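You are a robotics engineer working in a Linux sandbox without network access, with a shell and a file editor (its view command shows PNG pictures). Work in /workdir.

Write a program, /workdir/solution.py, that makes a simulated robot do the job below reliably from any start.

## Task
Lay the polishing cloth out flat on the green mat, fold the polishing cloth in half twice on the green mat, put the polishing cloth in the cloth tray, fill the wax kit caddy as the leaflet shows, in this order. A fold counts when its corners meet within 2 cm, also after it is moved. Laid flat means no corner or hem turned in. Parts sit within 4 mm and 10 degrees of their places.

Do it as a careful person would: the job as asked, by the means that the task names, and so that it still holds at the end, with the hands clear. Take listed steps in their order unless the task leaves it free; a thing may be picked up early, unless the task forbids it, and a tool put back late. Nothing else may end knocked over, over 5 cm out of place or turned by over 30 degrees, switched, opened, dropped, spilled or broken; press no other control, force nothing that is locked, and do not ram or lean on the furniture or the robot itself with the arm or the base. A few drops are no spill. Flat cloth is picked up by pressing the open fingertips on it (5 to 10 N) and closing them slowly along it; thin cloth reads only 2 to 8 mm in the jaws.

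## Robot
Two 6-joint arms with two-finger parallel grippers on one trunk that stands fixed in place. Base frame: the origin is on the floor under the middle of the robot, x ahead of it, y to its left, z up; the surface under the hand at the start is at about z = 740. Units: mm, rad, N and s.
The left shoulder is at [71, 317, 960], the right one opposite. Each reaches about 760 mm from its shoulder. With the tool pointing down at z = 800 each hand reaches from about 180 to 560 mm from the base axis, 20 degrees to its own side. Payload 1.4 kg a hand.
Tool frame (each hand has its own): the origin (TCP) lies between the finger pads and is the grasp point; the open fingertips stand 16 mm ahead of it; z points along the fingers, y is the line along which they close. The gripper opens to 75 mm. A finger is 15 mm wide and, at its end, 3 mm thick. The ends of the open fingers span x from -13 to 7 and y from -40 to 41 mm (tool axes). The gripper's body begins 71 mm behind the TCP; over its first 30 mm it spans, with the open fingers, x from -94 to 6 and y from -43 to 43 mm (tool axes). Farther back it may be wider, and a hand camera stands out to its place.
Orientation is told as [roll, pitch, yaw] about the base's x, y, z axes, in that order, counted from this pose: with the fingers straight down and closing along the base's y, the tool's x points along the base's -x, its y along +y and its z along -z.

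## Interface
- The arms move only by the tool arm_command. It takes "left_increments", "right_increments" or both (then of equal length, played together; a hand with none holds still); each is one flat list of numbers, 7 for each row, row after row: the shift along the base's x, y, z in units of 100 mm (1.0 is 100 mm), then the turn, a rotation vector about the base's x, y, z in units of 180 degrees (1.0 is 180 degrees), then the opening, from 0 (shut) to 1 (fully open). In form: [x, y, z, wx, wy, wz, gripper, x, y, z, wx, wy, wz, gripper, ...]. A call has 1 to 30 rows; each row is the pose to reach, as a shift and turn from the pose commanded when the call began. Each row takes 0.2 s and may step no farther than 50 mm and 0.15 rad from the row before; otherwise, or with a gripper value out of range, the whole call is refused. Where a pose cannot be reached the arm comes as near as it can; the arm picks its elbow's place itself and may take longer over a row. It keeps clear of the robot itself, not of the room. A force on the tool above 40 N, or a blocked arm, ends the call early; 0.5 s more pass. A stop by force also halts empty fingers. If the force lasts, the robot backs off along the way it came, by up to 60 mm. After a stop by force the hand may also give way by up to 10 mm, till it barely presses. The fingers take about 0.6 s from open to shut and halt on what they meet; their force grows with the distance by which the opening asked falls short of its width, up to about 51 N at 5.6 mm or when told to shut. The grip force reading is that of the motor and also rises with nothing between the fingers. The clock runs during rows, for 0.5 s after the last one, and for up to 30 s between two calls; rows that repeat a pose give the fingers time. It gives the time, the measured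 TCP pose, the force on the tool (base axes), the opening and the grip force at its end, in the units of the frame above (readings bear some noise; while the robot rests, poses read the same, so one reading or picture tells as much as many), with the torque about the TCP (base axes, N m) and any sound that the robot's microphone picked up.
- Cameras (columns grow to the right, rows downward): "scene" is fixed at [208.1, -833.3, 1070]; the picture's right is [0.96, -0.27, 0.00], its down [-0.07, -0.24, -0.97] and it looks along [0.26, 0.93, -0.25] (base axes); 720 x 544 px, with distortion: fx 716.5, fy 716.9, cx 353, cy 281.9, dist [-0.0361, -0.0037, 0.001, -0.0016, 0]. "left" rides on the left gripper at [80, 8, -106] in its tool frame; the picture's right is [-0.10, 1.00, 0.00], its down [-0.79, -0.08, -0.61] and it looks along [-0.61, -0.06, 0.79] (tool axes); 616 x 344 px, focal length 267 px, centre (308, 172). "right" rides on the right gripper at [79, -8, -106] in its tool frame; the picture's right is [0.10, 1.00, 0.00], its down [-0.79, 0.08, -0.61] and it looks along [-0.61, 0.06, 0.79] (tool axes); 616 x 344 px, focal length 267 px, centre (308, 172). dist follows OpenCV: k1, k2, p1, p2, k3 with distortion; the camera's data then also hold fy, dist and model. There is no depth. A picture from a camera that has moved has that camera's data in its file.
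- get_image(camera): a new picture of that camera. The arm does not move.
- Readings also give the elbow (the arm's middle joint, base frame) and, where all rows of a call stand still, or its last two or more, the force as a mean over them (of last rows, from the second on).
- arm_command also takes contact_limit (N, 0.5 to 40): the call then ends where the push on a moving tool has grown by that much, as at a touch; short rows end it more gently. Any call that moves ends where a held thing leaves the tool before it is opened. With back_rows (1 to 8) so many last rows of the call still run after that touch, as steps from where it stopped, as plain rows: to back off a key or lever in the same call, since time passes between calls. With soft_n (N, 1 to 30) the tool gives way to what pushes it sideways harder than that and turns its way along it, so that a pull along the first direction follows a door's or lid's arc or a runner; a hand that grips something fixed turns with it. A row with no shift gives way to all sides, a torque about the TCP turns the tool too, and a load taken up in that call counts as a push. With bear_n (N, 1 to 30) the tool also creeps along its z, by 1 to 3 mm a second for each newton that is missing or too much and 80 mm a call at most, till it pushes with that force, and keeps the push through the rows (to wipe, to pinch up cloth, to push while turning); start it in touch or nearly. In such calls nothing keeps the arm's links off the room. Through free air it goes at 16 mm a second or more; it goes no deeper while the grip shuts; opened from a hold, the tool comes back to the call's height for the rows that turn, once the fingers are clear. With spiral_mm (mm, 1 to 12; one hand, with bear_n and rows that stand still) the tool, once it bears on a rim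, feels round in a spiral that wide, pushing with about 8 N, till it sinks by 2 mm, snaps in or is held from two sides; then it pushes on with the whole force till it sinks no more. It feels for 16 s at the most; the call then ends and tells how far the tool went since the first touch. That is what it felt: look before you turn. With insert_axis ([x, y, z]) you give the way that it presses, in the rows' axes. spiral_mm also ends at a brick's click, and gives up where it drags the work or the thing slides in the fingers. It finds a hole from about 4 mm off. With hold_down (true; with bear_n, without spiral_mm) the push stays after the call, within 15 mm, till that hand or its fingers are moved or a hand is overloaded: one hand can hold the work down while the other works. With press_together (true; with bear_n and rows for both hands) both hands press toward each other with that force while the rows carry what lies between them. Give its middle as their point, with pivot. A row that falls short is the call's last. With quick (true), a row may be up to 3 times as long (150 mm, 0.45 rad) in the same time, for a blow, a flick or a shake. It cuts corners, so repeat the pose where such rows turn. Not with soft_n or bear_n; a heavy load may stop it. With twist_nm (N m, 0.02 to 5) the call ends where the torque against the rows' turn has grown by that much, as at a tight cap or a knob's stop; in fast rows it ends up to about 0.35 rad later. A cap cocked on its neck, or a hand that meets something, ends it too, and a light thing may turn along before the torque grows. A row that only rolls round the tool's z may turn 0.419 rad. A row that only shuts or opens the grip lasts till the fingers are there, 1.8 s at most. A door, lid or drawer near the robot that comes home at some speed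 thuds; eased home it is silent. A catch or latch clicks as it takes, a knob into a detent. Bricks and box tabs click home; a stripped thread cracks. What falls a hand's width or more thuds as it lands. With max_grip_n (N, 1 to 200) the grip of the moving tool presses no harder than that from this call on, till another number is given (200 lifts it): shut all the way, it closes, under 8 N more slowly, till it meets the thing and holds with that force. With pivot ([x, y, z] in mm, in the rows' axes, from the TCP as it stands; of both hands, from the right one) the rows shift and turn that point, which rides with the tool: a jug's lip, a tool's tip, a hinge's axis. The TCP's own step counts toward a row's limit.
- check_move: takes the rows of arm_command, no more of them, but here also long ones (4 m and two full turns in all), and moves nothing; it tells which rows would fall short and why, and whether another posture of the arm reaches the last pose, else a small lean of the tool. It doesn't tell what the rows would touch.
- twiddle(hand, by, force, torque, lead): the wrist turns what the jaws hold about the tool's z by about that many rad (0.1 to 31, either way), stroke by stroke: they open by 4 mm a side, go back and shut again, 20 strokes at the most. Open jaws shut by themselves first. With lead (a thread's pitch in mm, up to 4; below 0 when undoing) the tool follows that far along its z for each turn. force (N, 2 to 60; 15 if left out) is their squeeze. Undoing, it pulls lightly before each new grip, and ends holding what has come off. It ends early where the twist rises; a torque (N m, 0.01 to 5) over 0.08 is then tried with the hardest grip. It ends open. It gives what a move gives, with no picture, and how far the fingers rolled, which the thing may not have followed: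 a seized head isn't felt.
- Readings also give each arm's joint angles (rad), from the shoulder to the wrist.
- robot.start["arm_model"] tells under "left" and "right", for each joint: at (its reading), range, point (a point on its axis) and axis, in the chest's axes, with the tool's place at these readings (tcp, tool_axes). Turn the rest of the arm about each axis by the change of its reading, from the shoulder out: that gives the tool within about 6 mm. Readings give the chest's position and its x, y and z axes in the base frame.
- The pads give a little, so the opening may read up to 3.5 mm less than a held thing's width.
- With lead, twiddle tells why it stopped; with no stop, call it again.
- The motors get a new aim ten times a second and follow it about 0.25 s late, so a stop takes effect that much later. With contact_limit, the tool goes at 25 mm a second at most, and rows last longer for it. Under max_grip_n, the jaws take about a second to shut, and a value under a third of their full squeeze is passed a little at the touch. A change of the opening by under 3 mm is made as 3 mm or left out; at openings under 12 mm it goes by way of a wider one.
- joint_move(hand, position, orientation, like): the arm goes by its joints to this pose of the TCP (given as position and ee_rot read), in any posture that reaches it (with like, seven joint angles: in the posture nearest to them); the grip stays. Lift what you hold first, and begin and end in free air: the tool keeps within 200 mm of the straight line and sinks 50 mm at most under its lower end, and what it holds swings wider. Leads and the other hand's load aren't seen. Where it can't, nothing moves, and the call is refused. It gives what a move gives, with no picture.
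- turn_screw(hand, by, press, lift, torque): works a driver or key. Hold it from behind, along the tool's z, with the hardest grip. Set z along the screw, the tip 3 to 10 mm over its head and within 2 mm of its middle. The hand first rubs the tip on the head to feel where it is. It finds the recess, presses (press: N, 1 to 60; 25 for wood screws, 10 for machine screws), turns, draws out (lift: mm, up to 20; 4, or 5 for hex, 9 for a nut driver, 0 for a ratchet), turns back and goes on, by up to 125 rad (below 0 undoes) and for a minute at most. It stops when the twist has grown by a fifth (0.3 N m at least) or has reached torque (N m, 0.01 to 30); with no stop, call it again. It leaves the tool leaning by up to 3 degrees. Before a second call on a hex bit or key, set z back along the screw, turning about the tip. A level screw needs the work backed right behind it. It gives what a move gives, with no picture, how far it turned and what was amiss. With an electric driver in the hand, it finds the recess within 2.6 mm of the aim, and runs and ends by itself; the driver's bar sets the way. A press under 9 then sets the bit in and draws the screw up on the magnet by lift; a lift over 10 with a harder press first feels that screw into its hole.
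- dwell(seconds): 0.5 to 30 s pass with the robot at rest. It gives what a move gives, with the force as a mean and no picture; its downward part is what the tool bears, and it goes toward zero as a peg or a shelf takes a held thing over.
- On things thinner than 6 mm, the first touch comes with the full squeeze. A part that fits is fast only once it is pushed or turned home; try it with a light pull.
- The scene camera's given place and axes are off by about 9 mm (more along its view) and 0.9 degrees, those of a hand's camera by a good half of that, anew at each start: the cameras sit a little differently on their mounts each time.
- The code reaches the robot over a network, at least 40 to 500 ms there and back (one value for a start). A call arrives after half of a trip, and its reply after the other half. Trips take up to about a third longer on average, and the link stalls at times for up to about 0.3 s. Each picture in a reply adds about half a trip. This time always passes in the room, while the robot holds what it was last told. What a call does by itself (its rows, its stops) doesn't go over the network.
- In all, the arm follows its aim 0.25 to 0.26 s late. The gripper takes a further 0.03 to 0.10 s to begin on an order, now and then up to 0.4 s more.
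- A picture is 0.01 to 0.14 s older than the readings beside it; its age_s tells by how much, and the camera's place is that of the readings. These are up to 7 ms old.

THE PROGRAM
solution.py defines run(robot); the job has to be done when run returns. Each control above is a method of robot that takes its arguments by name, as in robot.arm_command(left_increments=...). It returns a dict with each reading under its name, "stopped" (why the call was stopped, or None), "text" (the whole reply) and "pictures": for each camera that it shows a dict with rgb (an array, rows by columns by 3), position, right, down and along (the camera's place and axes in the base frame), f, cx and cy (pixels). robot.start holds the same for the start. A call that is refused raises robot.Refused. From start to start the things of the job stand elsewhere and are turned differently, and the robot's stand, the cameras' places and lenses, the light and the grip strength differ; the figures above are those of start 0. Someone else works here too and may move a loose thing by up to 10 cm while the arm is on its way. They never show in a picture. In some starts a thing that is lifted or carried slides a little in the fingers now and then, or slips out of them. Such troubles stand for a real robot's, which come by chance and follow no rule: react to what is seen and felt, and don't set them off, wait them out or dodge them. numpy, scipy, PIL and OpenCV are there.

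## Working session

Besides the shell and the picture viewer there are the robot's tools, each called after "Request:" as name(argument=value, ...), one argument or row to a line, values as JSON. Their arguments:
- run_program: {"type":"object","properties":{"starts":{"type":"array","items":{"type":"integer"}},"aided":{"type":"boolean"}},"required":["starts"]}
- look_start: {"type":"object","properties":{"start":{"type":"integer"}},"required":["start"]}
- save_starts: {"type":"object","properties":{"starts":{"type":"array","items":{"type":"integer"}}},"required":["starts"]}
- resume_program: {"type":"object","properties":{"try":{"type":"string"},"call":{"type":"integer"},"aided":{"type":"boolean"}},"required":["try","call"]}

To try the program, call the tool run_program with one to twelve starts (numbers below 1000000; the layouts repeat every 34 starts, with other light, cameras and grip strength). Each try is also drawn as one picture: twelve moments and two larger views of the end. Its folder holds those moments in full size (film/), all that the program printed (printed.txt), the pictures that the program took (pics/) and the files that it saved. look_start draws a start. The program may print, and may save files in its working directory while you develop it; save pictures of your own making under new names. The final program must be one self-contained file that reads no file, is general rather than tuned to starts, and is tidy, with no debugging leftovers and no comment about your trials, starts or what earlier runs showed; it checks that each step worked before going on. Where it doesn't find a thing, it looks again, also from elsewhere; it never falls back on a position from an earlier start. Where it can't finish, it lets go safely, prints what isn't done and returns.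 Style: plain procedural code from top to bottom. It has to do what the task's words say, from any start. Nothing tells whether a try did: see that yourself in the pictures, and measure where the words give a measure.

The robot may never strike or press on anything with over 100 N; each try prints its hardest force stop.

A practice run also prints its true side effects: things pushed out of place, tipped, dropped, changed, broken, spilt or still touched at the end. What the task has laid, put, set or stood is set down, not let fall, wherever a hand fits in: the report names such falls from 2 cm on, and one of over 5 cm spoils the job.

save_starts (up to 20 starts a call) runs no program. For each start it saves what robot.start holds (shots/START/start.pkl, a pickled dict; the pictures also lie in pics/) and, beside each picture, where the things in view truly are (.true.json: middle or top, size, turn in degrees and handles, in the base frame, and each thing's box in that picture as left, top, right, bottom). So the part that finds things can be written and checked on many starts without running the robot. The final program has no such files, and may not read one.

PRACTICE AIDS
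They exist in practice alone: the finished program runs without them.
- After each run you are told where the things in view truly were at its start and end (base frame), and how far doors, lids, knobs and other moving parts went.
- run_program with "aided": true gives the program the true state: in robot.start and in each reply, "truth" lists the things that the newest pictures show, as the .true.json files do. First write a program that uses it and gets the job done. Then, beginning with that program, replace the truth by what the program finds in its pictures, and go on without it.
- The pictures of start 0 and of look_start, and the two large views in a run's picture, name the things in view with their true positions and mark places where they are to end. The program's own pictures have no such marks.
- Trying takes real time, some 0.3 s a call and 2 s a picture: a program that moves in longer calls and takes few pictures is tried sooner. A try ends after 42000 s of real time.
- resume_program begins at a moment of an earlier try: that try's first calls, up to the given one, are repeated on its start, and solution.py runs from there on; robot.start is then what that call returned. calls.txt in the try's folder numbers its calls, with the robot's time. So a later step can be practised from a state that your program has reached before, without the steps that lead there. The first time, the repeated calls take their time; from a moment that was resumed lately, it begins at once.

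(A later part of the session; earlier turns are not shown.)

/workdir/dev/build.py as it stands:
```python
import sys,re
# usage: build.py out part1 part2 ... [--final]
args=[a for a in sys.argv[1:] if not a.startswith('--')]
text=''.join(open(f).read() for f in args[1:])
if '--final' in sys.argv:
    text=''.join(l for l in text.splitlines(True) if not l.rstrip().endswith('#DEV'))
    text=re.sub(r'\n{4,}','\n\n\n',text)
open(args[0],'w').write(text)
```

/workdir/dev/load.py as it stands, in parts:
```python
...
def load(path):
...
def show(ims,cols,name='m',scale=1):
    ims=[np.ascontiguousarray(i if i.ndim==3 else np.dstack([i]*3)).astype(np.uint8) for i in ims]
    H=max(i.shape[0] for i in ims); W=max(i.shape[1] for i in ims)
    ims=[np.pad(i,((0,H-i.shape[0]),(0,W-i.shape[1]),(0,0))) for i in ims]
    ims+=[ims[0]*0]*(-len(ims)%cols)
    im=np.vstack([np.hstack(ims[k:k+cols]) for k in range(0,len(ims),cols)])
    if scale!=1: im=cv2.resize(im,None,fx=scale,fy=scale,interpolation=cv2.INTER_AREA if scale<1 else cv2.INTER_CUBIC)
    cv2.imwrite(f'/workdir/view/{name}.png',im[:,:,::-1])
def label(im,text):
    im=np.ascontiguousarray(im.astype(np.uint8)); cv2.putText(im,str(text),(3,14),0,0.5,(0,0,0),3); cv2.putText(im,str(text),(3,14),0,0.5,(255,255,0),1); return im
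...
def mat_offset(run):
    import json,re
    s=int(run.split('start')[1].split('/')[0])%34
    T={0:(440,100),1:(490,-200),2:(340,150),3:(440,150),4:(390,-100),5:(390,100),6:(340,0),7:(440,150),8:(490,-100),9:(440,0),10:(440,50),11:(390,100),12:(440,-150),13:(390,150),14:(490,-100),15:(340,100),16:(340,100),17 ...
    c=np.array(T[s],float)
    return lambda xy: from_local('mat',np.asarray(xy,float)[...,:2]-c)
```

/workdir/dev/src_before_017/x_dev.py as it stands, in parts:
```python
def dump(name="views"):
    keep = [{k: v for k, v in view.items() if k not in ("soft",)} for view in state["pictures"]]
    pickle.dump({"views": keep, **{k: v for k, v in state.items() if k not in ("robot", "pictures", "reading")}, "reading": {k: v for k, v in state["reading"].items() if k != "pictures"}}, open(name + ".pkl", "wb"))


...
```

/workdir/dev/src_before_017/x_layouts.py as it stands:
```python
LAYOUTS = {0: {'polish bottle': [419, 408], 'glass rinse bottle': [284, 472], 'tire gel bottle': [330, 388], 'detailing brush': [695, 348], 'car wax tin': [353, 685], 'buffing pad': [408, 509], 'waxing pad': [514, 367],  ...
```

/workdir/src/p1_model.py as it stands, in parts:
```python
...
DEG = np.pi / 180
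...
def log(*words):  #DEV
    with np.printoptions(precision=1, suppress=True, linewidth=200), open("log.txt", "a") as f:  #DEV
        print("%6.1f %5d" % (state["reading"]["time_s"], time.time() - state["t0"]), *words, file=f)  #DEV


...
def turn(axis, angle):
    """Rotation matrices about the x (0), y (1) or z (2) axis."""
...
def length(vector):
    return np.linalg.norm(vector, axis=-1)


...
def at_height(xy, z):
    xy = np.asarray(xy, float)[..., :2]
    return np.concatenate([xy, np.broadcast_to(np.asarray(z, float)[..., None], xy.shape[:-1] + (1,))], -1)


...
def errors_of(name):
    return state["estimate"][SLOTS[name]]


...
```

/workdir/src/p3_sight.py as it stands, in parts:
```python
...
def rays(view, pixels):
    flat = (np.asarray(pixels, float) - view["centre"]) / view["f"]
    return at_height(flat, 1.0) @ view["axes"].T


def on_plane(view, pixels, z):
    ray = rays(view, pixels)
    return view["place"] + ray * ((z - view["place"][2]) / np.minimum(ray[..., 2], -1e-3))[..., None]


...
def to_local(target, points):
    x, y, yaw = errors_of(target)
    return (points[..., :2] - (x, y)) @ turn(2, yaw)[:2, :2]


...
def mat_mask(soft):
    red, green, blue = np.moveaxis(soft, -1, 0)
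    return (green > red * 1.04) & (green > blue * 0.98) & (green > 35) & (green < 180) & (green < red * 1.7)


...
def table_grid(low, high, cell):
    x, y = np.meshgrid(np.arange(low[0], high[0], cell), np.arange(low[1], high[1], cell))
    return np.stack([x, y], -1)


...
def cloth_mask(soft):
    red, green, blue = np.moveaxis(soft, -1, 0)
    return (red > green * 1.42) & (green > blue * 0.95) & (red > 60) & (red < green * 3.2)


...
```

```bash
cd /workdir; cat src/p3_sight.py
```

```text
# ---------------------------------------------------------------- cameras and calibration

def project(view, points):
    local = (points - view["place"]) @ view["axes"]
    return local[..., :2] / np.maximum(local[..., 2:], 1e-3) * view["f"] + view["centre"]


def rays(view, pixels):
    flat = (np.asarray(pixels, float) - view["centre"]) / view["f"]
    return at_height(flat, 1.0) @ view["axes"].T


def on_plane(view, pixels, z):
    ray = rays(view, pixels)
    return view["place"] + ray * ((z - view["place"][2]) / np.minimum(ray[..., 2], -1e-3))[..., None]


def sample(image, pixels):
    """Colours or values of a picture at any array of pixels."""
    flat = np.asarray(pixels, np.float32).reshape(-1, 2)
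    padded = np.resize(flat, (-(-len(flat) // 1000), 1000, 2))
    values = cv2.remap(image, padded, None, cv2.INTER_LINEAR, borderMode=cv2.BORDER_REPLICATE)
    return values.reshape((-1,) + image.shape[2:])[:len(flat)].reshape(pixels.shape[:-1] + image.shape[2:])


def free_pixels(hand, opening):
    """The part of a hand's picture that its own gripper does not hide."""
    f, centre, size = state["lens"][hand]
    place, axes = camera_pose(hand, np.zeros(3), np.eye(3))
    view = {"place": place, "axes": axes, "f": f, "centre": centre}
    points = hand_points(opening)
    points = points[points[:, 0] < 10]
    mask = np.ones(size[::-1], np.uint8)
    finger = points[:, 2] > -70
    for part in (finger & (np.arange(len(points)) // 2 % 2 == 0), finger & (np.arange(len(points)) // 2 % 2 == 1), ~finger):
        cv2.fillConvexPoly(mask, cv2.convexHull(project(view, points[part]).round().astype(np.int32)), 0)
    rail = project(view, np.array([[8, -60, -62], [8, 60, -62], [8, 60, -100], [8, -60, -100.0]]))
    cv2.fillConvexPoly(mask, rail.round().astype(np.int32), 0)
    return cv2.erode(mask, np.ones((7, 7), np.uint8))


def sees(view, points):
    """Whether points fall on the free part of a picture."""
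    pixels = project(view, points)
    inside = np.all((pixels > 2) & (pixels < np.array(view["free"].shape[::-1]) - 3), -1)
    return inside & (sample(view["free"], np.clip(pixels, -9, 9999)) > 0)


def behind_arm(place, points, hand, q):
    """Whether an arm hides points from a place."""
    centres, radii = padded_balls(hand, q)
    away = length(centres - place)
    return np.any(unit(points - place) @ unit(centres - place).T > np.sqrt(np.maximum(1 - (0.85 * radii / away) ** 2, 0)), -1)


def look(hand):
    """A new picture with the best known pose of its camera."""
    picture = state["robot"].get_image(camera=hand)["pictures"][hand]
    place, turned = state["mount"][hand]
    axes = given_axes(picture) @ turned.T
    q = solve_chain(hand, picture["position"] - axes @ place, axes)
    view = {"hand": hand, "rgb": picture["rgb"], "q": read_angles(hand) if np.isnan(q).any() else q,
            "sense": read_sense(hand), "opening": jaw_width(hand), "other": read_angles(OTHER[hand]), "f": picture["f"],
            "centre": np.array([picture["cx"], picture["cy"]])}
    place_view(view)
    state["pictures"].append(view)  #DEV
    view["number"] = len(state["pictures"])  #DEV
    for old in state["pictures"][-24:-20]:  #DEV
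        old.pop("soft", 0), old.pop("free", 0)  #DEV
    log("  picture", view["number"], hand)  #DEV
    return view


def place_view(view):
    view["place"], view["axes"] = camera_pose(view["hand"], *true_pose(view["hand"], view["q"], view["sense"]))
    view["free"] = free_pixels(view["hand"], view["opening"])
    pixels = table_grid((0, 0), view["free"].shape[::-1], 1)
    view["free"][behind_arm(view["place"], view["place"] + rays(view, pixels), OTHER[view["hand"]], view["other"])] = 0
    view["soft"] = cv2.GaussianBlur(view["rgb"].astype(np.float32), (0, 0), 0.8) + 4


def camera_slopes(view, target):
    """How the camera shifts and turns, relative to the target, with each number of the estimate."""
    hand = view["hand"]
    places, axes, _, tool = chain(hand, view["q"] + joint_error(hand, view["q"]))
    torque = gravity_torque(hand, view["q"])
    joints = np.vstack([np.cross(axes, view["place"] - places).T, axes.T])
    own = np.zeros((6, 30))
    own[:, OFFSET], own[:, SAG], own[:, PLAY] = joints, joints * torque, joints * np.tanh(torque / 0.05)
    own[:3, SHIFT], own[:3, CAMERA_SHIFT], own[3:, CAMERA_TURN] = np.eye(3), tool, tool
    own[:, LEAN] = np.vstack([np.cross(np.eye(3), view["place"] - SHOULDER[hand]).T, np.eye(3)])
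    slopes = np.zeros((6, len(state["estimate"])))
    slopes[:, SLOTS[hand]] = own
    swing = np.cross(UP, view["place"] - at_height(errors_of(target), 0))
    slopes[:, SLOTS[target]] = -np.array([[1, 0, 0, 0, 0, 0], [0, 1, 0, 0, 0, 0], [*swing, *UP]]).T
    return slopes


def learn(slopes, miss, noise):
    """Kalman update of the estimate."""
    gain = state["doubt"] @ slopes.T @ np.linalg.inv(slopes @ state["doubt"] @ slopes.T + noise)
    state["estimate"] = state["estimate"] + gain @ miss
    state["doubt"] = state["doubt"] - gain @ slopes @ state["doubt"]


def register(view, target, misfit, gates):
    """Fit a picture's camera to the edges of the mat or the caddy, and learn from the correction.

    misfit(view) gives each edge point's distance, in pixels, from the target's nearest edge.
    """
    slopes = camera_slopes(view, target)
    jitter = np.diag(np.r_[np.full(3, 0.7), np.full(3, 0.15 * DEG)] ** 2)
    root = np.linalg.cholesky(slopes @ state["doubt"] @ slopes.T + jitter)

    def moved(numbers):
        change = root @ numbers
        return dict(view, place=view["place"] + change[:3], axes=spun(change[3:]) @ view["axes"])

    numbers = np.zeros(6)
    for gate in gates:
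        near = np.abs(misfit(moved(numbers))) < gate
        if near.sum() < 40:
            return False
        weight = min(1.0, np.sqrt(60 / near.sum())) / max(0.4, gate / 8)

        def residuals(numbers):
            miss = np.clip(misfit(moved(numbers))[near], -2 * gate, 2 * gate)
            return np.r_[weight * miss / np.sqrt(1 + (3 * miss / gate) ** 2) ** 0.5, numbers]

        fit = least_squares(residuals, numbers, method="lm", max_nfev=80)
        numbers = fit.x
    log("   ", target, "points", near.sum(), "of", len(near), "rms %.2f" % np.std(misfit(moved(numbers))[near]), "surprise %.1f" % length(numbers), "shift", (root @ numbers)[:3], "turn", (root @ numbers)[3:] / DEG)  #DEV
    if length(numbers) > 9:
        return False
    seen = fit.jac[:-6] @ np.linalg.inv(root)
    basis, triangle = np.linalg.qr(seen)
    before = errors_of(target).copy()
    learn(triangle @ slopes, triangle @ root @ numbers - basis.T @ fit.fun[:-6], triangle @ jitter @ triangle.T + np.eye(6))
    fitted, after = moved(numbers), errors_of(target)
    swing = turn(2, after[2] - before[2])
    view["place"] = at_height(after, 0) + swing @ (fitted["place"] - at_height(before, 0))
    view["axes"] = swing @ fitted["axes"]
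    return True


def place_target(target, pose, spread):
    """Start the estimate of the mat's or the caddy's place and turn afresh."""
    slot = SLOTS[target]
    state["estimate"][slot] = pose
    state["doubt"][slot, :] = state["doubt"][:, slot] = 0
    state["doubt"][slot, slot] = np.diag(np.square(spread))


def to_local(target, points):
    x, y, yaw = errors_of(target)
    return (points[..., :2] - (x, y)) @ turn(2, yaw)[:2, :2]


def from_local(target, points):
    x, y, yaw = errors_of(target)
    return np.asarray(points, float) @ turn(2, yaw)[:2, :2].T + (x, y)


def learn_fingertips(hand, views):
    """Tie the camera to the fingers, whose outline is the same in all pictures of the open hand."""
    f, centre, _ = state["lens"][hand]
    images = [view["soft"] for view in views if view["hand"] == hand and view["opening"] > FULL_OPENING - 1]
    profile = FINGER_PROFILE[:4]
    outline = np.vstack([np.c_[np.full(4, 5.5), profile[:, 2], profile[:, 0]][::-1], [5.5, 0, TIP_AHEAD],
                         np.c_[profile[:, 1], np.zeros(4), profile[:, 0]]]) + (0, FULL_OPENING / 2, 0)
    outline = np.vstack([np.linspace(a, b, 5, endpoint=False) for a, b in zip(outline, outline[1:])])

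    def expected(points, change=np.zeros(6)):
        kept = state["estimate"].copy()
        errors_of(hand)[CAMERA_SHIFT.start:] += change
        place, axes = camera_pose(hand, np.zeros(3), np.eye(3))
        state["estimate"] = kept
        return project({"place": place, "axes": axes, "f": f, "centre": centre}, points)

    miss = []
    for side in (-1, 1):
        pixels = expected(outline * (1, side, 1))
        normals = unit(across(np.gradient(pixels, axis=0)))
        shift = np.zeros(2)
        for span, step in ((22, 1.0), (1.5, 0.25)):
            shifts = shift + table_grid((-span, -span), (span + step, span + step), step).reshape(-1, 2)
            spots = pixels + shifts[:, None]
            contrast = sum(np.sqrt(length(sample(image, spots + normals) - sample(image, spots - normals))) for image in images)
            shift = shifts[np.argmax(contrast.mean(1))]
        miss += list(shift)
    tips = np.array([[0, side * (FULL_OPENING / 2 + 2), 5.0] for side in (-1, 1)])
    slopes = np.zeros((4, len(state["estimate"])))
    slopes[:, SLOTS[hand]][:, CAMERA_SHIFT.start:] = np.array([(expected(tips, change) - expected(tips)).ravel() * 1e3 for change in np.eye(6) * 1e-3]).T
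    log("  fingertips", hand, "miss", np.array(miss))  #DEV
    if abs(miss[0] - miss[2]) > 20 or abs(miss[1] - miss[3]) > 6:
        return False
    learn(slopes, np.array(miss), np.eye(4) * 0.7 ** 2)
    return True


def viewpoint(hand, points, wish, opening=0.0, ignore=(), steady=25.0):
    """A posture whose camera is near the wished place and shows the points."""
    tilt, side, spin, dx, dy, dz = combinations(np.array([-20, -8, 4, 16, 30, 45]) * DEG, np.arange(-30, 31, 15) * DEG,
                                                np.arange(-100, 101, 25) * DEG, [0, -45, -100, -170], [0, -50, 50], [0, -45, 45])
    outward = unit(at_height(wish - SHOULDER[hand], 0))
    places = wish + dx[:, None] * outward + dy[:, None] * np.cross(UP, outward) + dz[:, None] * UP
    axes = tool_turn(bearing(places - SHOULDER[hand]), tilt, side, spin)
    offset, camera_axes = camera_pose(hand, np.zeros(3), axes)
    f, centre, size = state["lens"][hand]
    local = (points - places[:, None]) @ camera_axes
    pixels = np.clip(local[..., :2] / np.maximum(local[..., 2:], 1e-3) * f + centre, -1, size) + 1
    room = cv2.distanceTransform(np.pad(free_pixels(hand, opening), 1), cv2.DIST_L2, 3)
    shown = np.minimum(room[pixels[..., 1].astype(int), pixels[..., 0].astype(int)], 12) / 12
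    if OTHER[hand] in state["holding"]:
        distinct, index = np.unique(places, axis=0, return_inverse=True)
        shown *= ~np.array([behind_arm(place, points, OTHER[hand], state["goal"][OTHER[hand]]) for place in distinct])[index.ravel()]
    cost = 900 * (1 - shown.mean(1)) + length(places - wish)
    order = np.argsort(cost)[:3000]
    q = motor_angles(hand, (places - offset)[order], axes[order])
    cost = cost[order] + steady * np.abs(q - state["goal"][hand]).max(1)
    usable = np.nonzero(slack(q) > 0.01)[0]
    usable = usable[np.argsort(cost[usable])]
    for begin in range(0, len(usable), 60):
        batch = usable[begin:begin + 60]
        clear = (clearance(hand, q[batch], opening, tuple(ignore) + (() if OTHER[hand] in state["holding"] else ("arm",))) > 25) & (true_pose(hand, q[batch])[0][:, 2] > state.get("floor", 800))
        if clear.any():
            return q[batch[np.argmax(clear)]]
    return None


def look_from(hand, points, wish, opening=0.0):
    q = viewpoint(hand, points, np.asarray(wish, float), opening)
    if q is not None:
        travel(hand, q, opening)
    return look(hand)


# ---------------------------------------------------------------- the mat

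def mat_mask(soft):
    red, green, blue = np.moveaxis(soft, -1, 0)
    return (green > red * 1.04) & (green > blue * 0.98) & (green > 35) & (green < 180) & (green < red * 1.7)


def mat_points():
    corners = np.array([[1, 1], [0, 1], [-1, 1], [-1, 0], [-1, -1], [0, -1], [1, -1], [1, 0], [0, 0]])
    return at_height(from_local("mat", corners * MAT_HALF), MAT_Z)


def mat_edge_pixels(view):
    """Pixels where the mat borders on the wood, with the direction toward the wood."""
    mask = cv2.morphologyEx(mat_mask(view["soft"]).astype(np.uint8), cv2.MORPH_OPEN, np.ones((3, 3)))
    outlines = [c[:, 0] for c in cv2.findContours(mask, cv2.RETR_EXTERNAL, cv2.CHAIN_APPROX_NONE)[0] if cv2.contourArea(c) > 400]
    pixels = np.vstack(outlines + [np.zeros((1, 2), int)])[::2].astype(float)
    blurred = cv2.GaussianBlur(mask.astype(np.float32), (0, 0), 2.5)
    outward = -unit(sample(np.dstack([cv2.Sobel(blurred, cv2.CV_32F, 1, 0), cv2.Sobel(blurred, cv2.CV_32F, 0, 1)]), pixels))
    steps = np.arange(-3, 6.01, 0.25)
    profile = sample(view["soft"], pixels[:, None] + steps[:, None] * outward[:, None])
    red, green, blue = profile[:, -3:].mean(1).T
    wood = (red > green * 1.03) & (red < green * 1.42) & (green > blue * 1.15) & (red > profile[:, 0, 0] * 1.4)
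    wood &= np.all((pixels > 6) & (pixels < np.array(mask.shape[::-1]) - 7), 1)
    rise = np.diff(profile[..., 0] + profile[..., 1], axis=1)
    weight = np.maximum(rise - 0.5 * rise.max(1, keepdims=True), 0)
    return (pixels + (weight @ (steps[1:] - 0.125) / (weight.sum(1) + 1e-9))[:, None] * outward)[wood], outward[wood]


def register_on_mat(view, gates=(8, 3, 1.5)):
    pixels, outward = mat_edge_pixels(view)
    flat = at_height((pixels - view["centre"]) / view["f"], 1.0)
    corners = mat_points()[[0, 2, 4, 6, 0]]
    middle = mat_points()[8]

    def misfit(view):
        starts, ends = corners[:-1].copy(), corners[1:].copy()
        facing = np.sum((view["place"] - starts) * ((starts + ends) / 2 - middle), 1) > 0
        starts[facing, 2] = ends[facing, 2] = TABLE_Z
        lines = np.cross(starts - view["place"], ends - view["place"]) @ view["axes"]
        lines /= length(lines[:, :2])[:, None]
        distance = flat @ lines.T * view["f"] + 1000 * (outward @ lines[:, :2].T < 0.9)
        return distance[np.arange(len(flat)), np.argmin(np.abs(distance), 1)]

    return register(view, "mat", misfit, gates)


def table_grid(low, high, cell):
    x, y = np.meshgrid(np.arange(low[0], high[0], cell), np.arange(low[1], high[1], cell))
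    return np.stack([x, y], -1)


def locate_mat(views):
    """Best place and turn of the mat's rectangle over the green that the pictures show, and its share seen."""
    cell = 8.0
    grid = table_grid((-100, -1000), (1100, 1000), cell)
    votes = np.zeros(grid.shape[:2], np.float32)
    for view in views:
        points = at_height(grid, MAT_Z)
        colours = sample(view["soft"], np.clip(project(view, points), -9, 9999))
        wood = (colours[..., 0] > colours[..., 1] * 1.03) & (colours[..., 0] < colours[..., 1] * 1.42) & (colours[..., 1] > colours[..., 2] * 1.15)
        votes += sees(view, points) * (mat_mask(colours) * 1.0 - wood + 0.7 * cloth_mask(colours))
    votes = np.clip(votes, -1, 1)
    best = (-np.inf, None)
    for yaw in np.arange(-45, 45, 3) * DEG:
        local = table_grid((-280, -280), (281, 281), cell) @ turn(2, yaw)[:2, :2]
        kernel = np.all(np.abs(local) < MAT_HALF, -1).astype(np.float32)
        score = cv2.filter2D(votes, -1, kernel / kernel.sum(), borderType=cv2.BORDER_CONSTANT)
        best = max(best, (float(score.max()), (*grid.reshape(-1, 2)[score.argmax()], yaw)))
    return np.array(best[1]), best[0]


def cloth_mask(soft):
    red, green, blue = np.moveaxis(soft, -1, 0)
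    return (red > green * 1.42) & (green > blue * 0.95) & (red > 60) & (red < green * 3.2)


def calibrate():
    """Find the mat and learn the errors of both arms from pictures of it."""
    state["floor"] = 930.0
    views = [look(hand) for hand in HANDS]
    for hand, x, y in (("right", 420, -150), ("left", 420, 150), ("right", 420, -500), ("left", 420, 500)):
        pose, share = locate_mat(views)
        log("mat", pose[:2], pose[2] / DEG, "share %.2f" % share)  #DEV
        if share > 0.6:
            break
        spot = np.array([x, y, MAT_Z])
        views.append(look_from(hand, spot + 150 * np.array([[1, 1, 0], [1, -1, 0], [-1, 1, 0], [-1, -1, 0]]), spot + (-170, 0, 420), FULL_OPENING))
    else:
        pose, share = locate_mat(views)
        if share < 0.4:
            raise GiveUp("the green mat was not found")
    place_target("mat", pose, (25, 25, 4 * DEG))
    for hand in sorted(HANDS, key=lambda name: length(SHOULDER[name][:2] - pose[:2])):
        sign = 1 if hand == "left" else -1
        if arms_gap(hand, state["goal"][hand], state["goal"][OTHER[hand]]) < 400:
            park(OTHER[hand])
        fitted, tips = 0, False
        for number, offset in enumerate(((-230, 60, 400), (-60, 200, 360), (-120, -120, 330), (-200, 160, 300), (-40, 40, 420),
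                                         (-150, 250, 420), (-250, -60, 330), (-100, 100, 300))):
            views.append(look_from(hand, mat_points(), mat_points()[8] + np.array(offset) * (1, sign, 1), FULL_OPENING))
            fitted += register_on_mat(views[-1], (8, 3, 1.5) if fitted > 1 else (50, 25, 10, 4, 1.5))
            tips = tips or (number >= 3 and learn_fingertips(hand, views))
            if fitted >= 4 and tips:
                break
        else:
            raise GiveUp("the %s camera could not be calibrated on the mat" % hand)
    log("mat", errors_of("mat")[:2], errors_of("mat")[2] / DEG)  #DEV
```

```bash
cd /workdir; cat src/x_dev.py; cat dev/load.py; cat dev/mk.sh; cat dev/prof.py; cat dev/t21.py; cat dev/fake.py
```

```text
def dump(name="views"):
    keep = [{k: v for k, v in view.items() if k not in ("soft",)} for view in state["pictures"]]
    pickle.dump({"views": keep, **{k: v for k, v in state.items() if k not in ("robot", "pictures", "reading")}, "reading": {k: v for k, v in state["reading"].items() if k != "pictures"}}, open(name + ".pkl", "wb"))


def truth(name, cam="scene"):
    r = state["robot"].get_image(camera=cam)
    for t in r.get("truth", []):
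        if t["name"] == name:
            return t


SHAPES = {"polish bottle": [(21, 115)], "glass rinse bottle": [(19, 110)], "tire gel bottle": [(17, 100)], "detailing brush": [(13, 129), (35, 30)],
          "car wax tin": [(28, 46)], "buffing pad": [(23, 55)], "waxing pad": [(23, 55)]}


def layout():
    if "layout" in state:
        return state["layout"]
    things = {t["name"]: t for t in state["robot"].start["truth"]}
    return min(LAYOUTS, key=lambda s: sum(length(np.array(things[k]["centre"][:2]) - v) for k, v in LAYOUTS[s].items() if k in things))


def from_true(xy):
    return from_local("mat", np.asarray(xy, float)[..., :2] - LAYOUTS[layout()]["cloth tray"] - (0, 355))


def true_room():
    x, y, yaw = errors_of("mat")
    for name, shape in SHAPES.items():
        state["parts"][name] = {"xy": from_true(LAYOUTS[layout()][name]), "foot": 740.0, "shape": shape}
    state["fixtures"]["tray"] = (at_height(from_local("mat", (0, -355)), 754), turn(2, yaw), np.array([128, 113, 14.0]))
    state["fixtures"]["leaflet"] = (np.array([x + 228 + 65 + 40, y - 30, 872 - 20]), turn(1, 0.46), np.array([45, 260, 150.0]))


def cloth_truth(tag="", cams=("scene", "right", "left")):
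    t = None
    for cam in cams:
        t = t or truth("polishing cloth", cam)
    if t is None:
        return None
    c = np.array(t["own_corners"])
    log("TRUTH", tag, np.c_[c[:, :2] - LAYOUTS[layout()]["cloth tray"] - (0, 355), c[:, 2] - 743].astype(int).tolist(), "open", t["lies_open"], "top", t["top_z"] - 743, "sides", length(c - np.roll(c, -1, 0)).round(), "diag", length(c[:2] - c[2:]).round())
    state.setdefault("truths", []).append((len(state["pictures"]), tag, t))
    return t


import sys,os,pickle,glob,time; sys.path.insert(0,'/workdir'); os.chdir('/tmp')
import solution as S
from solution import *
np.set_printoptions(precision=1,suppress=True,linewidth=200)
def load(path):
    d=pickle.load(open(path if path.startswith('/') else '/workdir/runs/'+path+'/views.pkl','rb'))
    state.clear(); state.update(d); state['pictures']=d['views']; state['t0']=time.time()
    for v in d['views']: v['soft']=cv2.GaussianBlur(v['rgb'].astype(np.float32),(0,0),0.8)+4
    for v in d['views']:
        if 'free' not in v:
            v['free']=free_pixels(v['hand'],v['opening'])
            if 'other' in v:
                px=table_grid((0,0),v['free'].shape[::-1],1)
                v['free'][behind_arm(v['place'],v['place']+rays(v,px),OTHER[v['hand']],v['other'])]=0
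    return d['views']
def show(ims,cols,name='m',scale=1):
    ims=[np.ascontiguousarray(i if i.ndim==3 else np.dstack([i]*3)).astype(np.uint8) for i in ims]
    H=max(i.shape[0] for i in ims); W=max(i.shape[1] for i in ims)
    ims=[np.pad(i,((0,H-i.shape[0]),(0,W-i.shape[1]),(0,0))) for i in ims]
    ims+=[ims[0]*0]*(-len(ims)%cols)
    im=np.vstack([np.hstack(ims[k:k+cols]) for k in range(0,len(ims),cols)])
    if scale!=1: im=cv2.resize(im,None,fx=scale,fy=scale,interpolation=cv2.INTER_AREA if scale<1 else cv2.INTER_CUBIC)
    cv2.imwrite(f'/workdir/view/{name}.png',im[:,:,::-1])
def label(im,text):
    im=np.ascontiguousarray(im.astype(np.uint8)); cv2.putText(im,str(text),(3,14),0,0.5,(0,0,0),3); cv2.putText(im,str(text),(3,14),0,0.5,(255,255,0),1); return im
def ortho(vs,cell=1.0,half=(230,280),z=MAT_Z+2):
    vs=vs if isinstance(vs,list) else [vs]
    m=errors_of('mat')
    x,y=np.meshgrid(np.arange(half[0],-half[0],-cell),np.arange(half[1],-half[1],-cell),indexing='ij')
    P=at_height(np.stack([x+m[0],y+m[1]],-1),z)
    im=np.zeros(x.shape+(3,),np.uint8)
    for v in vs[::-1]:
        ok=sees(v,P); im[ok]=sample(v['rgb'],np.clip(project(v,P),-9,9999))[ok]
    def pix(xy): 
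        xy=np.asarray(xy)[...,:2]; return np.stack([(half[1]-(xy[...,1]-m[1]))/cell,(half[0]-(xy[...,0]-m[0]))/cell],-1).round().astype(np.int32)
    return im,pix
def tp(p): return tuple(int(a) for a in p)
def mat_offset(run):
    import json,re
    s=int(run.split('start')[1].split('/')[0])%34
    T={0:(440,100),1:(490,-200),2:(340,150),3:(440,150),4:(390,-100),5:(390,100),6:(340,0),7:(440,150),8:(490,-100),9:(440,0),10:(440,50),11:(390,100),12:(440,-150),13:(390,150),14:(490,-100),15:(340,100),16:(340,100),17:(440,0),18:(390,0),19:(440,100),20:(490,-100),21:(490,-100),22:(440,250),23:(390,0),24:(440,150),25:(440,150),26:(440,-50),27:(490,0),28:(440,-150),29:(490,-100),30:(490,-100),31:(390,0),32:(390,-100),33:(390,-100)}
    c=np.array(T[s],float)
    return lambda xy: from_local('mat',np.asarray(xy,float)[...,:2]-c)
#!/bin/bash
cd /workdir; python3 dev/build.py solution.py src/p[1-8]*.py src/x_layouts.py src/x_dev.py "$@"; python3 -m py_compile solution.py
# fit ring profiles of the parts on the run-011 pictures
from load import *
from scipy.optimize import minimize
RINGS={"polish bottle":[(21,0),(21,86),(11,98),(13,98.1),(13,115)],"glass rinse bottle":[(19,0),(19,82),(10,94),(12,94.1),(12,110)],"tire gel bottle":[(17,0),(17,75),(9,85),(11,85.1),(11,100)],
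"detailing brush":[(9.5,30),(9.5,84),(10.5,84.1),(10.5,102),(10,102.1),(13,129)],"car wax tin":[(27.5,0),(27.5,46)],"buffing pad":[(23,0),(23,26),(23,29),(10,35),(10,55)],"waxing pad":[(23,0),(23,26),(23,29),(10,35),(10,55)]}
CROPS=[]
for s in (0,1,2,4,9,10,13,14,22,24,27,29):
    V=load(f'011_start{s}'); L=S.LAYOUTS[s]; conv=mat_offset(f'011_start{s}')
    for v in V:
        for n in RINGS:
            xy=conv(np.array(L[n])); P=at_height(np.tile(xy,(3,1)),np.array([740,790,740+RINGS[n][-1][1]]))
            if v.get('tag') and sees(v,P).all(): CROPS.append((n,s,xy,{k:v[k] for k in('rgb','place','axes','f','centre','free','number')},length(v['place']-P[1]),v['place'][2]-790))
pickle.dump(CROPS,open('/tmp/crops.pkl','wb'))
ims=[]
for n in RINGS:
    c=sorted([c for c in CROPS if c[0]==n],key=lambda c:c[4]+400*(c[5]/c[4]))[:3]
    for _,s,xy,v,d,h in c:
        # side elevation: resample on the vertical plane through the axis
        side=across(unit(xy-v['place'][:2])); a,z=np.meshgrid(np.arange(-35,35,1/3),np.arange(145,-15,-1/3))
        im=sample(v['rgb'],project(v,at_height(xy+a[...,None]*side,740+z)))
        im[15::30,:6]=255; im[-5:,15::30]=255
        for r,zz in RINGS[n]:
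            for sg in(-1,1): cv2.circle(im,(int((35+sg*r)*3),int((145-zz)*3)),1,(0,255,0),-1)
        ims.append(label(im,f"{s} el {np.degrees(np.arcsin(h/d)):.0f}"))
show([ims[3*j+i] for i in range(2) for j in range(7)],7)
from load import *
ims=[]; C=[]
for s in (0,4,9,13,22,27):
    V=load(f'011_start{s}')
    L=S.LAYOUTS[s]; conv=mat_offset(f'011_start{s}')
    c=conv(np.array(L['wax kit caddy'])); yaw=L['caddy yaw']*DEG+errors_of('mat')[2]
    g=table_grid((-135,-85),(135,85),0.7)[::-1]
    P=at_height(c+g@turn(2,yaw)[:2,:2].T,770)
    vs=[v for v in V if v.get('tag')=='caddy']
    v=max(vs,key=lambda v:sees(v,P).mean()-length(v['place'][:2]-c)/2000)
    ims.append(label(sample(v['rgb'],project(v,P)),f"{s} yaw {L['caddy yaw']}"))
show(ims,3)
# a kinematic stand-in for the robot: checks rows and lets plans be tried without the simulator
from load import *
class Refused(Exception): pass
class Fake:
    Refused=Refused
    def __init__(s,start):
        s.start=start; s.t=0; s.pose={h:chain(h,state['aim'][h])[2:] for h in HANDS}; s.w={h:75. for h in HANDS}; s.calls=0
    def reading(s):
        r={'stopped':None,'text':'','time_s':s.t}
        for h in HANDS:
            q=solve_chain(h,*s.pose[h]); sg=1 if h=='left' else -1
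            assert not np.isnan(q).any()
            q=q-FRICTION_LAG*state['sense'][h]-yielding(h,state['goal'][h],state['push'][h])
            r[h+'_joint angles']=[-sg*q[0],q[1],0,q[2],q[3],sg*q[4]+np.pi/2,sg*q[5]]; r[h+'_grip_width']=max(s.w[h],float(os.environ.get('W',5))); r[h+'_force']=[0,0,0]
        return r
    def arm_command(s,**k):
        for h in HANDS:
            if h+'_increments' in k:
                rows=np.reshape(k[h+'_increments'],(-1,7)); assert len(rows)<=30
                p0,R0=s.pose[h]; p,R=p0,R0
                for r in rows:
                    p2=p0+r[:3]*100; R2=spun(r[3:6]*np.pi)@R0
                    if length(p2-p)>50 or length(turn_between(R,R2))>0.15: raise Refused('step')
                    p,R=p2,R2
                s.pose[h]=(p,R); s.w[h]=rows[-1,6]*75; n=len(rows)
        s.t+=0.2*n+0.8; s.calls+=1
        return s.reading()
    def dwell(s,seconds): return s.reading()
    def get_image(s,camera): return {'pictures':{},'truth':[]}
def fake_world(lay,base='006_start3'):
    V=load(base)
    start=pickle.load(open(f'/workdir/shots/{lay}/start.pkl','rb'))
    start['truth']=[{'name':k,'centre':v} for k,v in LAYOUTS[lay].items() if k!='caddy yaw']
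    state['holding']={}; state['pictures']=[]; state['push']={h:np.zeros(3) for h in HANDS}; state['layout']=lay
    errors_of('mat')[:]=[*(np.array(LAYOUTS[lay]['cloth tray'])+(0,355)),0]
    for h,sg in (('left',1),('right',-1)):
        state['goal'][h]=state['aim'][h]=np.array([sg*0.75,-0.15,1.65,1.35,0,0]); state['sense'][h]=np.zeros(6)
    state['robot']=Fake(start); state['reading']=state['robot'].reading(); state['parts']={}; state['fixtures']={}
    true_room(); state['floor']=870
    def look(hand):
        v={"hand":hand,"rgb":V[0]['rgb'],"q":read_angles(hand),"sense":read_sense(hand),"opening":jaw_width(hand),"other":read_angles(OTHER[hand]),"f":V[0]['f'],"centre":V[0]['centre'],'number':0}
        place_view(v); state['pictures'].append(v); return v
    S.look=look; S.register_on_mat=lambda *a:True
```

```bash
cd /workdir; ls runs | tr '\n' ' '; ls runs/011_start0 runs/011_start0/pics | head -60; cat dev/e9.py | head -80
```

```text
003_start0 004_start0 004_start4 004_start6 004_start9 005_start1 005_start2 005_start22 005_start7 006_start0 006_start1 006_start2 006_start3 006_start4 006_start5 006_start6 006_start7 007_start0 007_start1 007_start12 007_start2 007_start22 007_start27 007_start3 007_start4 007_start5 007_start6 007_start7 007_start9 008_start0 008_start1 008_start12 008_start2 008_start22 008_start27 008_start3 008_start4 008_start5 008_start6 008_start7 008_start9 009_start0 009_start1 009_start12 009_start2 009_start22 009_start27 009_start3 009_start4 009_start5 009_start6 009_start7 009_start9 010_start3 011_start0 011_start1 011_start10 011_start13 011_start14 011_start2 011_start22 011_start24 011_start27 011_start29 011_start4 011_start9 012_start3 013_start3 014_start3 015_start3 016_start3 017_start0 017_start1 017_start12 017_start2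 017_start22 017_start27 017_start3 017_start4 017_start5 017_start6 017_start7 017_start9 018_start0 018_start1 018_start11 018_start13 018_start17 018_start2 018_start22 018_start26 018_start4 018_start6 018_start8 018_start9 019_start0 019_start1 019_start11 019_start13 019_start17 019_start2 019_start22 019_start26 019_start4 019_start6 019_start8 019_start9 020_start0 020_start1 020_start11 020_start13 020_start17 020_start2 020_start22 020_start26 020_start4 020_start6 020_start8 020_start9 021_start0 021_start1 021_start11 021_start13 021_start17 021_start2 021_start22 021_start26 021_start4 021_start5 021_start8 021_start9 022_start0 022_start11 022_start12 022_start13 022_start17 022_start19 022_start2 022_start26 022_start4 022_start5 022_start8 022_start9 023_start5 024_start5 025_start5 026_start5 027_start5 028_start5 029_start5 030_start31 runs/011_start0:
calls.txt
film
film.png
log.txt
pics
printed.txt
solution.py
views.pkl

runs/011_start0/pics:
000_left.json
000_left.png
000_right.json
000_right.png
000_scene.json
000_scene.png
001_left.json
001_left.png
002_right.json
002_right.png
006_left.json
006_left.png
008_left.json
008_left.png
011_left.json
011_left.png
013_left.json
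013_left.png
016_right.json
016_right.png
018_right.json
018_right.png
021_right.json
021_right.png
023_right.json
023_right.png
027_left.json
027_left.png
030_left.json
030_left.png
032_left.json
032_left.png
034_left.json
034_left.png
037_left.json
037_left.png
039_left.json
039_left.png
042_left.json
042_left.png
044_left.json
044_left.png
046_left.json
046_left.png
049_left.json
049_left.png
051_left.json
051_left.png
053_left.json
def trial(spots, opening, bear, depth, count, lift=30):
    poses = {}
    for hand, (x, y, yaw) in spots.items():
        tilt = np.arange(-40, 43, 2) * DEG
        axes = tool_turn(yaw * DEG, tilt)
        touch = apply(axes, np.c_[5.5 * np.clip(tilt * 20, -1, 1), 0 * tilt, 0 * tilt + TIP_AHEAD])
        place = at_height(from_local("mat", (x, y)), MAT_Z + 3) - touch
        ok = np.min([slack(motor_angles(hand, place + rise * UP, axes)) for rise in (-14, 0, 50)], 0) > 0.01
        k = np.argmin(np.where(ok, np.abs(tilt), 9))
        poses[hand] = place[k], axes[k]
        state["holding"][hand] = {}
        travel(hand, motor_angles(hand, place[k] + 40 * UP, axes[k]), opening)
    play({hand: line_rows(hand, state["goal"][hand], p + 8 * UP, a, 16) for hand, (p, a) in poses.items()})
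    settle(poses, 2.0, 1)
    play({hand: line_rows(hand, state["goal"][hand], p - depth * UP, a, 8) for hand, (p, a) in poses.items()})
    for hand in poses:
        look(hand)["tag"] = "pinch"
    if bear:
        play({}, {hand: np.r_[[opening] * 4, np.linspace(opening, 0, count + 1)[1:]] for hand in poses}, rest=1, bear_n=bear)
        log("TEXT", [line for line in state["reading"]["text"].splitlines() if not line.startswith(("left_", "right_", "chest", "time", "left joints", "right joints"))])
    else:
        play({}, {hand: np.linspace(opening, 0, count + 1)[1:] for hand in poses}, rest=1)
    play({hand: line_rows(hand, state["goal"][hand], p + lift * UP, a, 14) for hand, (p, a) in poses.items()})
    for hand in poses:
        look(hand)["tag"] = "lifted"
    log("TRIAL", spots, opening, "bear", bear, "depth", depth, "rows", count, "->", [jaw_width(hand) for hand in poses])
    play({hand: line_rows(hand, state["goal"][hand], p + 6 * UP, a, 14) for hand, (p, a) in poses.items()})
    play({hand: line_rows(hand, state["goal"][hand], p + 40 * UP, a, 14) for hand, (p, a) in poses.items()}, {hand: opening for hand in poses})


def run(robot):
    resume(robot)
    try:
        trial({"left": (0, 150, -90), "right": (0, -145, 90)}, 50., 7, 2, 12)
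        trial({"left": (-80, 90, -90), "right": (-80, -110, 90)}, 50., 0, 9, 12)
        trial({"left": (80, 100, -90), "right": (-70, -40, 0)}, 50., 4, 2, 12)
        state["holding"].clear()
        survey_cloth()
        cloth_truth("survey", ("left", "right", "scene"))
    except (GiveUp, TypeError) as e:
        log("GIVEUP", e)
    finally:
        dump()
```

```bash
cd /workdir/dev; ./mk.sh dev/e20.py; cat > t23.py <<'E'
from load import *
V=load('011_start0')
ims=[label(v['rgb'],f"{v['number']} {v.get('tag')}") for v in V if v.get('tag') in('parts','leaflet','caddy','tray')]
print(len(ims),[ (v['number'],v.get('tag'),v['place'].round()) for v in V if v.get('tag')])
show(ims[:9],3,scale=0.9)
E
python3 t23.py
```

```text
10 [(11, 'parts', array([ 309.,  383., 1203.])), (12, 'parts', array([ 388.,  246., 1206.])), (13, 'parts', array([ 276.,  518., 1109.])), (14, 'parts', array([ 167.,  561., 1156.])), (15, 'leaflet', array([ 256.,  132., 1069.])), (16, 'caddy', array([ 564.,  518., 1078.])), (17, 'caddy', array([398., 598., 993.])), (18, 'caddy', array([ 443.,  431., 1000.])), (19, 'caddy', array([408., 449., 966.])), (20, 'polish bottle', array([287., 365., 979.])), (21, 'glass rinse bottle', array([175., 382., 979.])), (22, 'tire gel bottle', array([198., 343., 977.])), (23, 'detailing brush', array([555., 332., 985.])), (24, 'car wax tin', array([272., 568., 977.])), (25, 'buffing pad', array([288., 434., 979.])), (26, 'waxing pad', array([376., 345., 982.])), (27, 'tray', array([ 265., -271., 1069.]))]
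```

View /workdir/view/m.png

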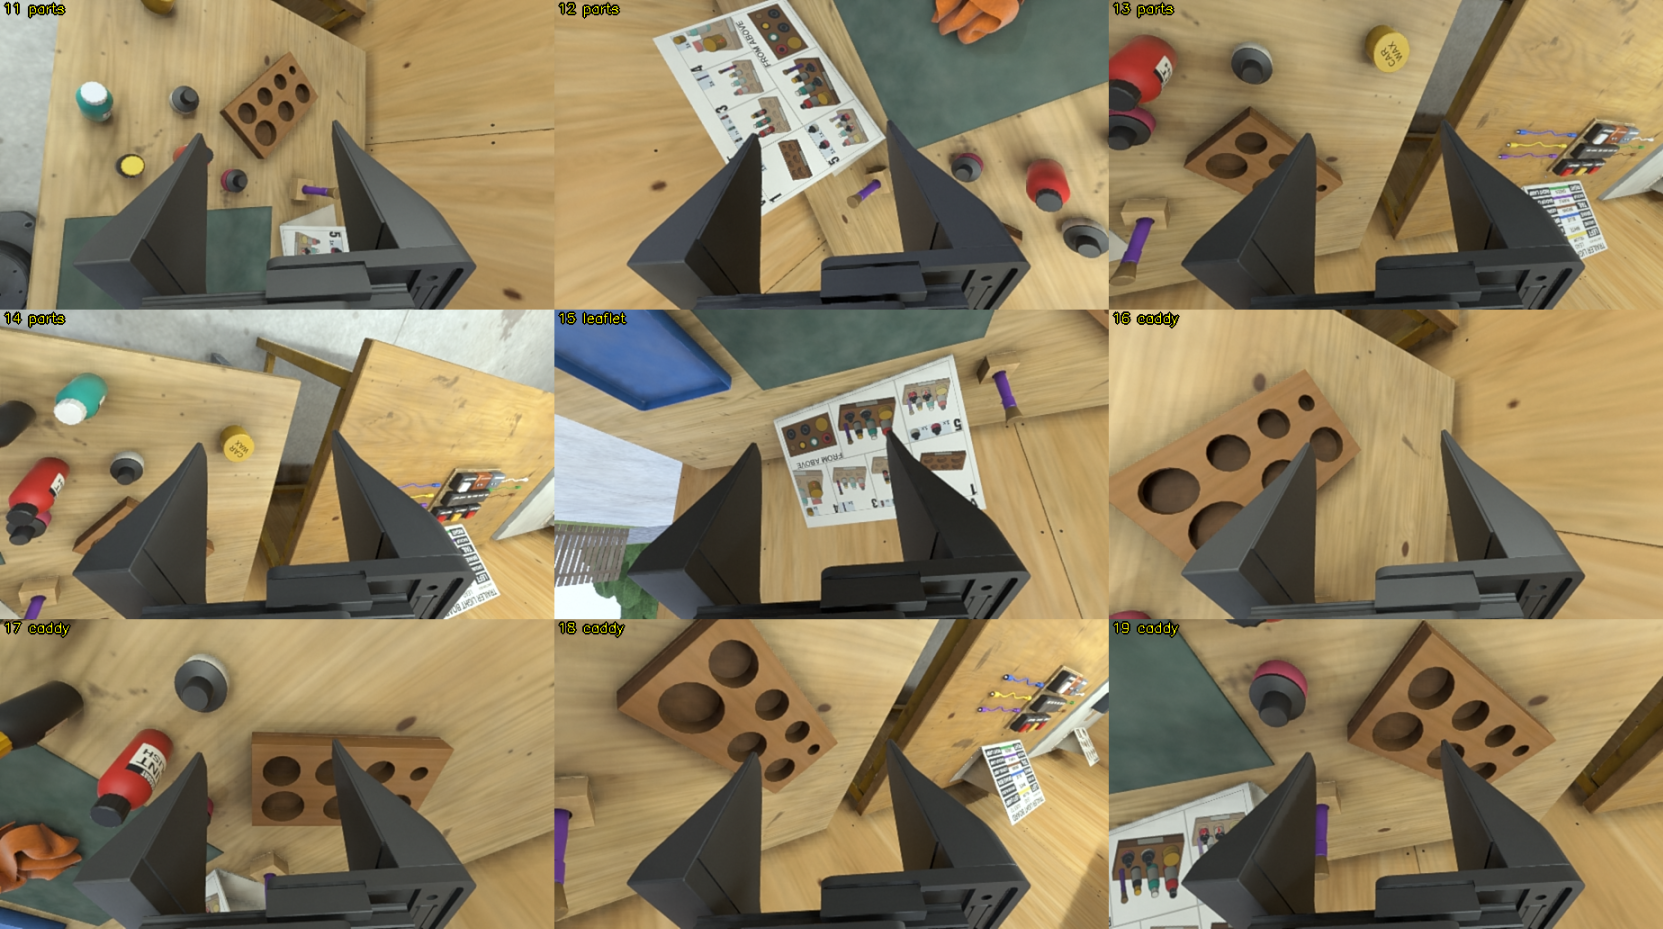

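```bash
cd /workdir/dev; cat > t24.py <<'E'
# colour classes relative to the wood, from the run-011 views
from load import *
B={"polish bottle":[(21,0,87,'red'),(16,87,97,'red'),(12,97,115,'black')],"glass rinse bottle":[(19,0,83,'teal'),(15,83,93,'teal'),(12,93,110,'white')],
"tire gel bottle":[(17,0,76,'gel'),(14,76,85,'gel'),(12,85,100,'ycap')],"detailing brush":[(8.7,30,86,'purple'),(9.3,86,104,'ferrule'),(10.5,104,129,'bristle')],
"car wax tin":[(27,0,36,'tin'),(28,36,46,'tintop')],"buffing pad":[(23,0,26,'foam'),(22.5,26,30,'plate'),(11,30,55,'knob')],"waxing pad":[(23,0,26,'pink'),(22.5,26,30,'plate'),(11,30,55,'knob')]}
def cast(place,ray,bands,foot):
    r,lo,hi=np.array([b[:3] for b in bands],float).T
    o=place-foot; along=ray[:,2:]; flat=ray[:,:2]; ff=np.sum(flat**2,1)[:,None]+1e-9
    tc=-(flat@o[:2])[:,None]/ff; d2=np.maximum(o[:2]@o[:2]-tc**2*ff,0)
    t0,t1=(lo-o[2])/along,(hi-o[2])/along; ta,tb=np.minimum(t0,t1),np.maximum(t0,t1)
    ts=np.clip(tc,ta,tb); dist=np.sqrt(d2+ff*(ts-tc)**2)-r
    te=np.where(dist<0,np.maximum(ta,tc-np.sqrt(np.maximum(r**2-d2,0)/ff)),1e9)
    return dist.min(1),te.argmin(1),te.min(1)
def feat(soft):
    l=np.log(soft); return np.stack([l[...,0]-l[...,1],l[...,1]-l[...,2],np.log(soft.mean(-1))],-1)
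D={}; W=[]
for s in (0,1,2,4,9,10,13,14,22,27,29):
    V=load(f'011_start{s}'); L=S.LAYOUTS[s]; conv=mat_offset(f'011_start{s}')
    for v in V:
        if not v.get('tag'): continue
        F=feat(v['soft']); px=table_grid((0,0),(616,344),1); ray=rays(v,px).reshape(-1,3)
        wood=(F[...,0]>0.05)&(F[...,0]<0.33)&(F[...,1]>0.18)&(F[...,1]<0.6)&(v['free']>0)
        w=np.median(F[wood],0); W.append((s,*w)); F=F-w
        lab=np.full(len(ray),'',object); depth=np.full(len(ray),1e8); near=np.zeros(len(ray),bool)
        for n,b in B.items():
            d,k,t=cast(v['place'],ray,b,at_height(conv(np.array(L[n])),740)); m=t<depth; lab[m]=np.array([x[3] for x in b],object)[k[m]]; depth[m]=t[m]; near|=d<6
        P=on_plane(v,px.reshape(-1,2),770); c=conv(np.array(L['wax kit caddy'])); loc=(P[:,:2]-c)@turn(2,L['caddy yaw']*DEG+errors_of('mat')[2])[:2,:2]
        H=np.array([(-80,29.5,22),(-20,30,20),(37.5,30.5,18),(88,30.5,10.5),(-73,-28.5,28),(3,-28,24),(76.5,-27,24)])
        hd=(length(loc[:,None]-H[:,:2])-H[:,2]).min(1); inc=np.all(np.abs(loc)<(112,63),1)&~near
        lab[inc&(hd>3)]='caddy'; lab[inc&(hd<-3)]='hole'
        T=on_plane(v,px.reshape(-1,2),740); ml=to_local('mat',T)
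        lab[np.all(np.abs(ml)<(175,205),1)&~near&mat_mask(v['soft']).ravel()]='mat'
        lab[np.all(np.abs(ml)<(175,205),1)&~near&cloth_mask(v['soft']).ravel()]='cloth'
        lab[np.all(np.abs(ml-(0,-355))<(115,100),1)]='blue'
        lab[(ml[:,1]>215)&(ml[:,1]<600)&(np.abs(ml[:,0]-20)<190)&~near&~np.all(np.abs(loc)<(150,100),1)&(ray[:,2]<-0.3)]='wood'
        lab=lab.reshape(344,616)
        for k in set(lab.ravel())-{''}:
            m=cv2.erode((lab==k).astype(np.uint8),np.ones((5,5)))&v['free']
            if m.sum()>5: f=F[m>0]; D.setdefault(k,[]).append(f[np.random.randint(len(f),size=min(150,len(f)))])
np.set_printoptions(precision=2)
W=np.array(W)
for s in set(W[:,0]): print(s,W[W[:,0]==s,1:].mean(0),W[W[:,0]==s,1:].std(0))
for k in D:
    f=np.vstack(D[k]); print('%-8s'%k,len(f),'p10',np.percentile(f,10,0),'med',np.median(f,0),'p90',np.percentile(f,90,0))
pickle.dump({k:np.vstack(D[k]) for k in D},open('/tmp/classes.pkl','wb'))
im=np.full((700,1400,3),255,np.uint8); rng=np.random.default_rng(0)
cols={'red':(255,0,0),'teal':(0,200,200),'black':(0,0,0),'white':(180,180,255),'gel':(90,60,0),'ycap':(255,220,0),'purple':(150,0,200),'tin':(200,200,0),'tintop':(255,160,0),'foam':(170,170,170),'pink':(255,100,200),'plate':(100,100,100),'knob':(60,60,60),'caddy':(170,80,20),'hole':(100,30,10),'mat':(0,140,0),'cloth':(255,120,60),'blue':(0,0,255),'wood':(220,190,130)}
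pts=[(k,p) for k in cols for p in np.vstack(D[k])[rng.integers(len(np.vstack(D[k])),size=500)]]
for i in rng.permutation(len(pts)):
    k,p=pts[i]; cv2.circle(im,(int(400+p[0]*220),int(330-p[1]*200)),1,cols[k],-1); cv2.circle(im,(int(1050+p[1]*220),int(200-p[2]*220)),1,cols[k],-1)
show([im],1)
E
time python3 t24.py
```

```text
0.0 [0.14 0.36 5.02] [0.01 0.03 0.05]
1.0 [0.16 0.33 4.99] [0.02 0.03 0.07]
2.0 [0.19 0.34 5.  ] [0.01 0.02 0.05]
4.0 [0.2  0.35 5.04] [0.01 0.02 0.07]
9.0 [0.19 0.36 4.93] [0.01 0.02 0.06]
10.0 [0.16 0.29 5.03] [0.01 0.02 0.06]
13.0 [0.21 0.37 4.99] [0.02 0.02 0.07]
14.0 [0.21 0.39 5.06] [0.02 0.03 0.05]
22.0 [0.15 0.32 5.11] [0.01 0.02 0.05]
27.0 [0.24 0.38 4.94] [0.02 0.03 0.09]
29.0 [0.16 0.36 5.01] [0.01 0.02 0.08]
tintop   11248 p10 [-0.02  0.22 -0.37] med [ 0.02  0.37 -0.01] p90 [0.06 0.59 0.12]
knob     15991 p10 [-0.18 -0.36 -1.49] med [-0.15 -0.31 -0.8 ] p90 [-0.08 -0.24 -0.38]
plate    16574 p10 [-0.19 -0.36 -1.04] med [-0.15 -0.32 -0.73] p90 [-0.07 -0.24 -0.28]
white    12786 p10 [-0.21 -0.36 -0.03] med [-0.17 -0.32  0.37] p90 [-0.14 -0.27  0.51]
purple   11634 p10 [ 0.28 -1.22 -0.68] med [ 0.33 -1.17 -0.45] p90 [ 0.36 -1.05 -0.34]
mat      19897 p10 [-0.35 -0.29 -0.59] med [-0.31 -0.26 -0.46] p90 [-0.28 -0.22 -0.37]
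pink     9054 p10 [ 0.34 -0.57 -0.93] med [ 0.62 -0.5  -0.64] p90 [ 0.67 -0.24 -0.36]
ycap     11343 p10 [-0.08  0.44 -0.36] med [0.02 0.82 0.03] p90 [0.08 1.22 0.2 ]
bristle  9581 p10 [ 0.01 -0.08 -0.76] med [ 0.05  0.06 -0.54] p90 [ 0.09  0.16 -0.23]
caddy    23667 p10 [ 0.11  0.04 -0.36] med [ 0.14  0.09 -0.25] p90 [ 0.17  0.15 -0.18]
hole     22459 p10 [ 0.09 -0.04 -1.46] med [ 0.15  0.08 -1.05] p90 [ 0.2   0.2  -0.74]
gel      15891 p10 [-0.17 -0.33 -1.36] med [-0.1  -0.24 -1.04] p90 [-0.   -0.05  0.06]
tin      9099 p10 [ 0.07  0.42 -0.87] med [ 0.1   0.71 -0.6 ] p90 [ 0.17  0.88 -0.35]
wood     26113 p10 [-0.04 -0.07 -0.18] med [-0.02 -0.03  0.03] p90 [0.01 0.02 0.15]
teal     15003 p10 [-1.15 -0.3  -0.72] med [-0.82 -0.23 -0.41] p90 [-0.15 -0.1   0.01]
cloth    9666 p10 [ 0.3   0.04 -0.61] med [ 0.4   0.31 -0.28] p90 [ 0.47  0.51 -0.09]
red      15923 p10 [-0.09 -0.28 -0.83] med [ 0.84 -0.16 -0.52] p90 [ 0.99 -0.03 -0.09]
foam     8724 p10 [-0.13 -0.26 -0.59] med [-0.09 -0.21 -0.26] p90 [-0.   -0.03  0.04]
black    10975 p10 [-0.2  -0.37 -1.36] med [-0.13 -0.32 -0.91] p90 [ 0.06 -0.21 -0.55]
ferrule  5978 p10 [ 0.25 -1.24 -0.6 ] med [ 0.33 -1.19 -0.43] p90 [ 0.36 -1.05 -0.34]
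blue     5789 p10 [-0.57 -0.74 -0.74] med [-0.47 -0.69 -0.16] p90 [-0.39 -0.62  0.08]
real	1m55.300s
user	2m27.910s
sys	0m0.799s
```

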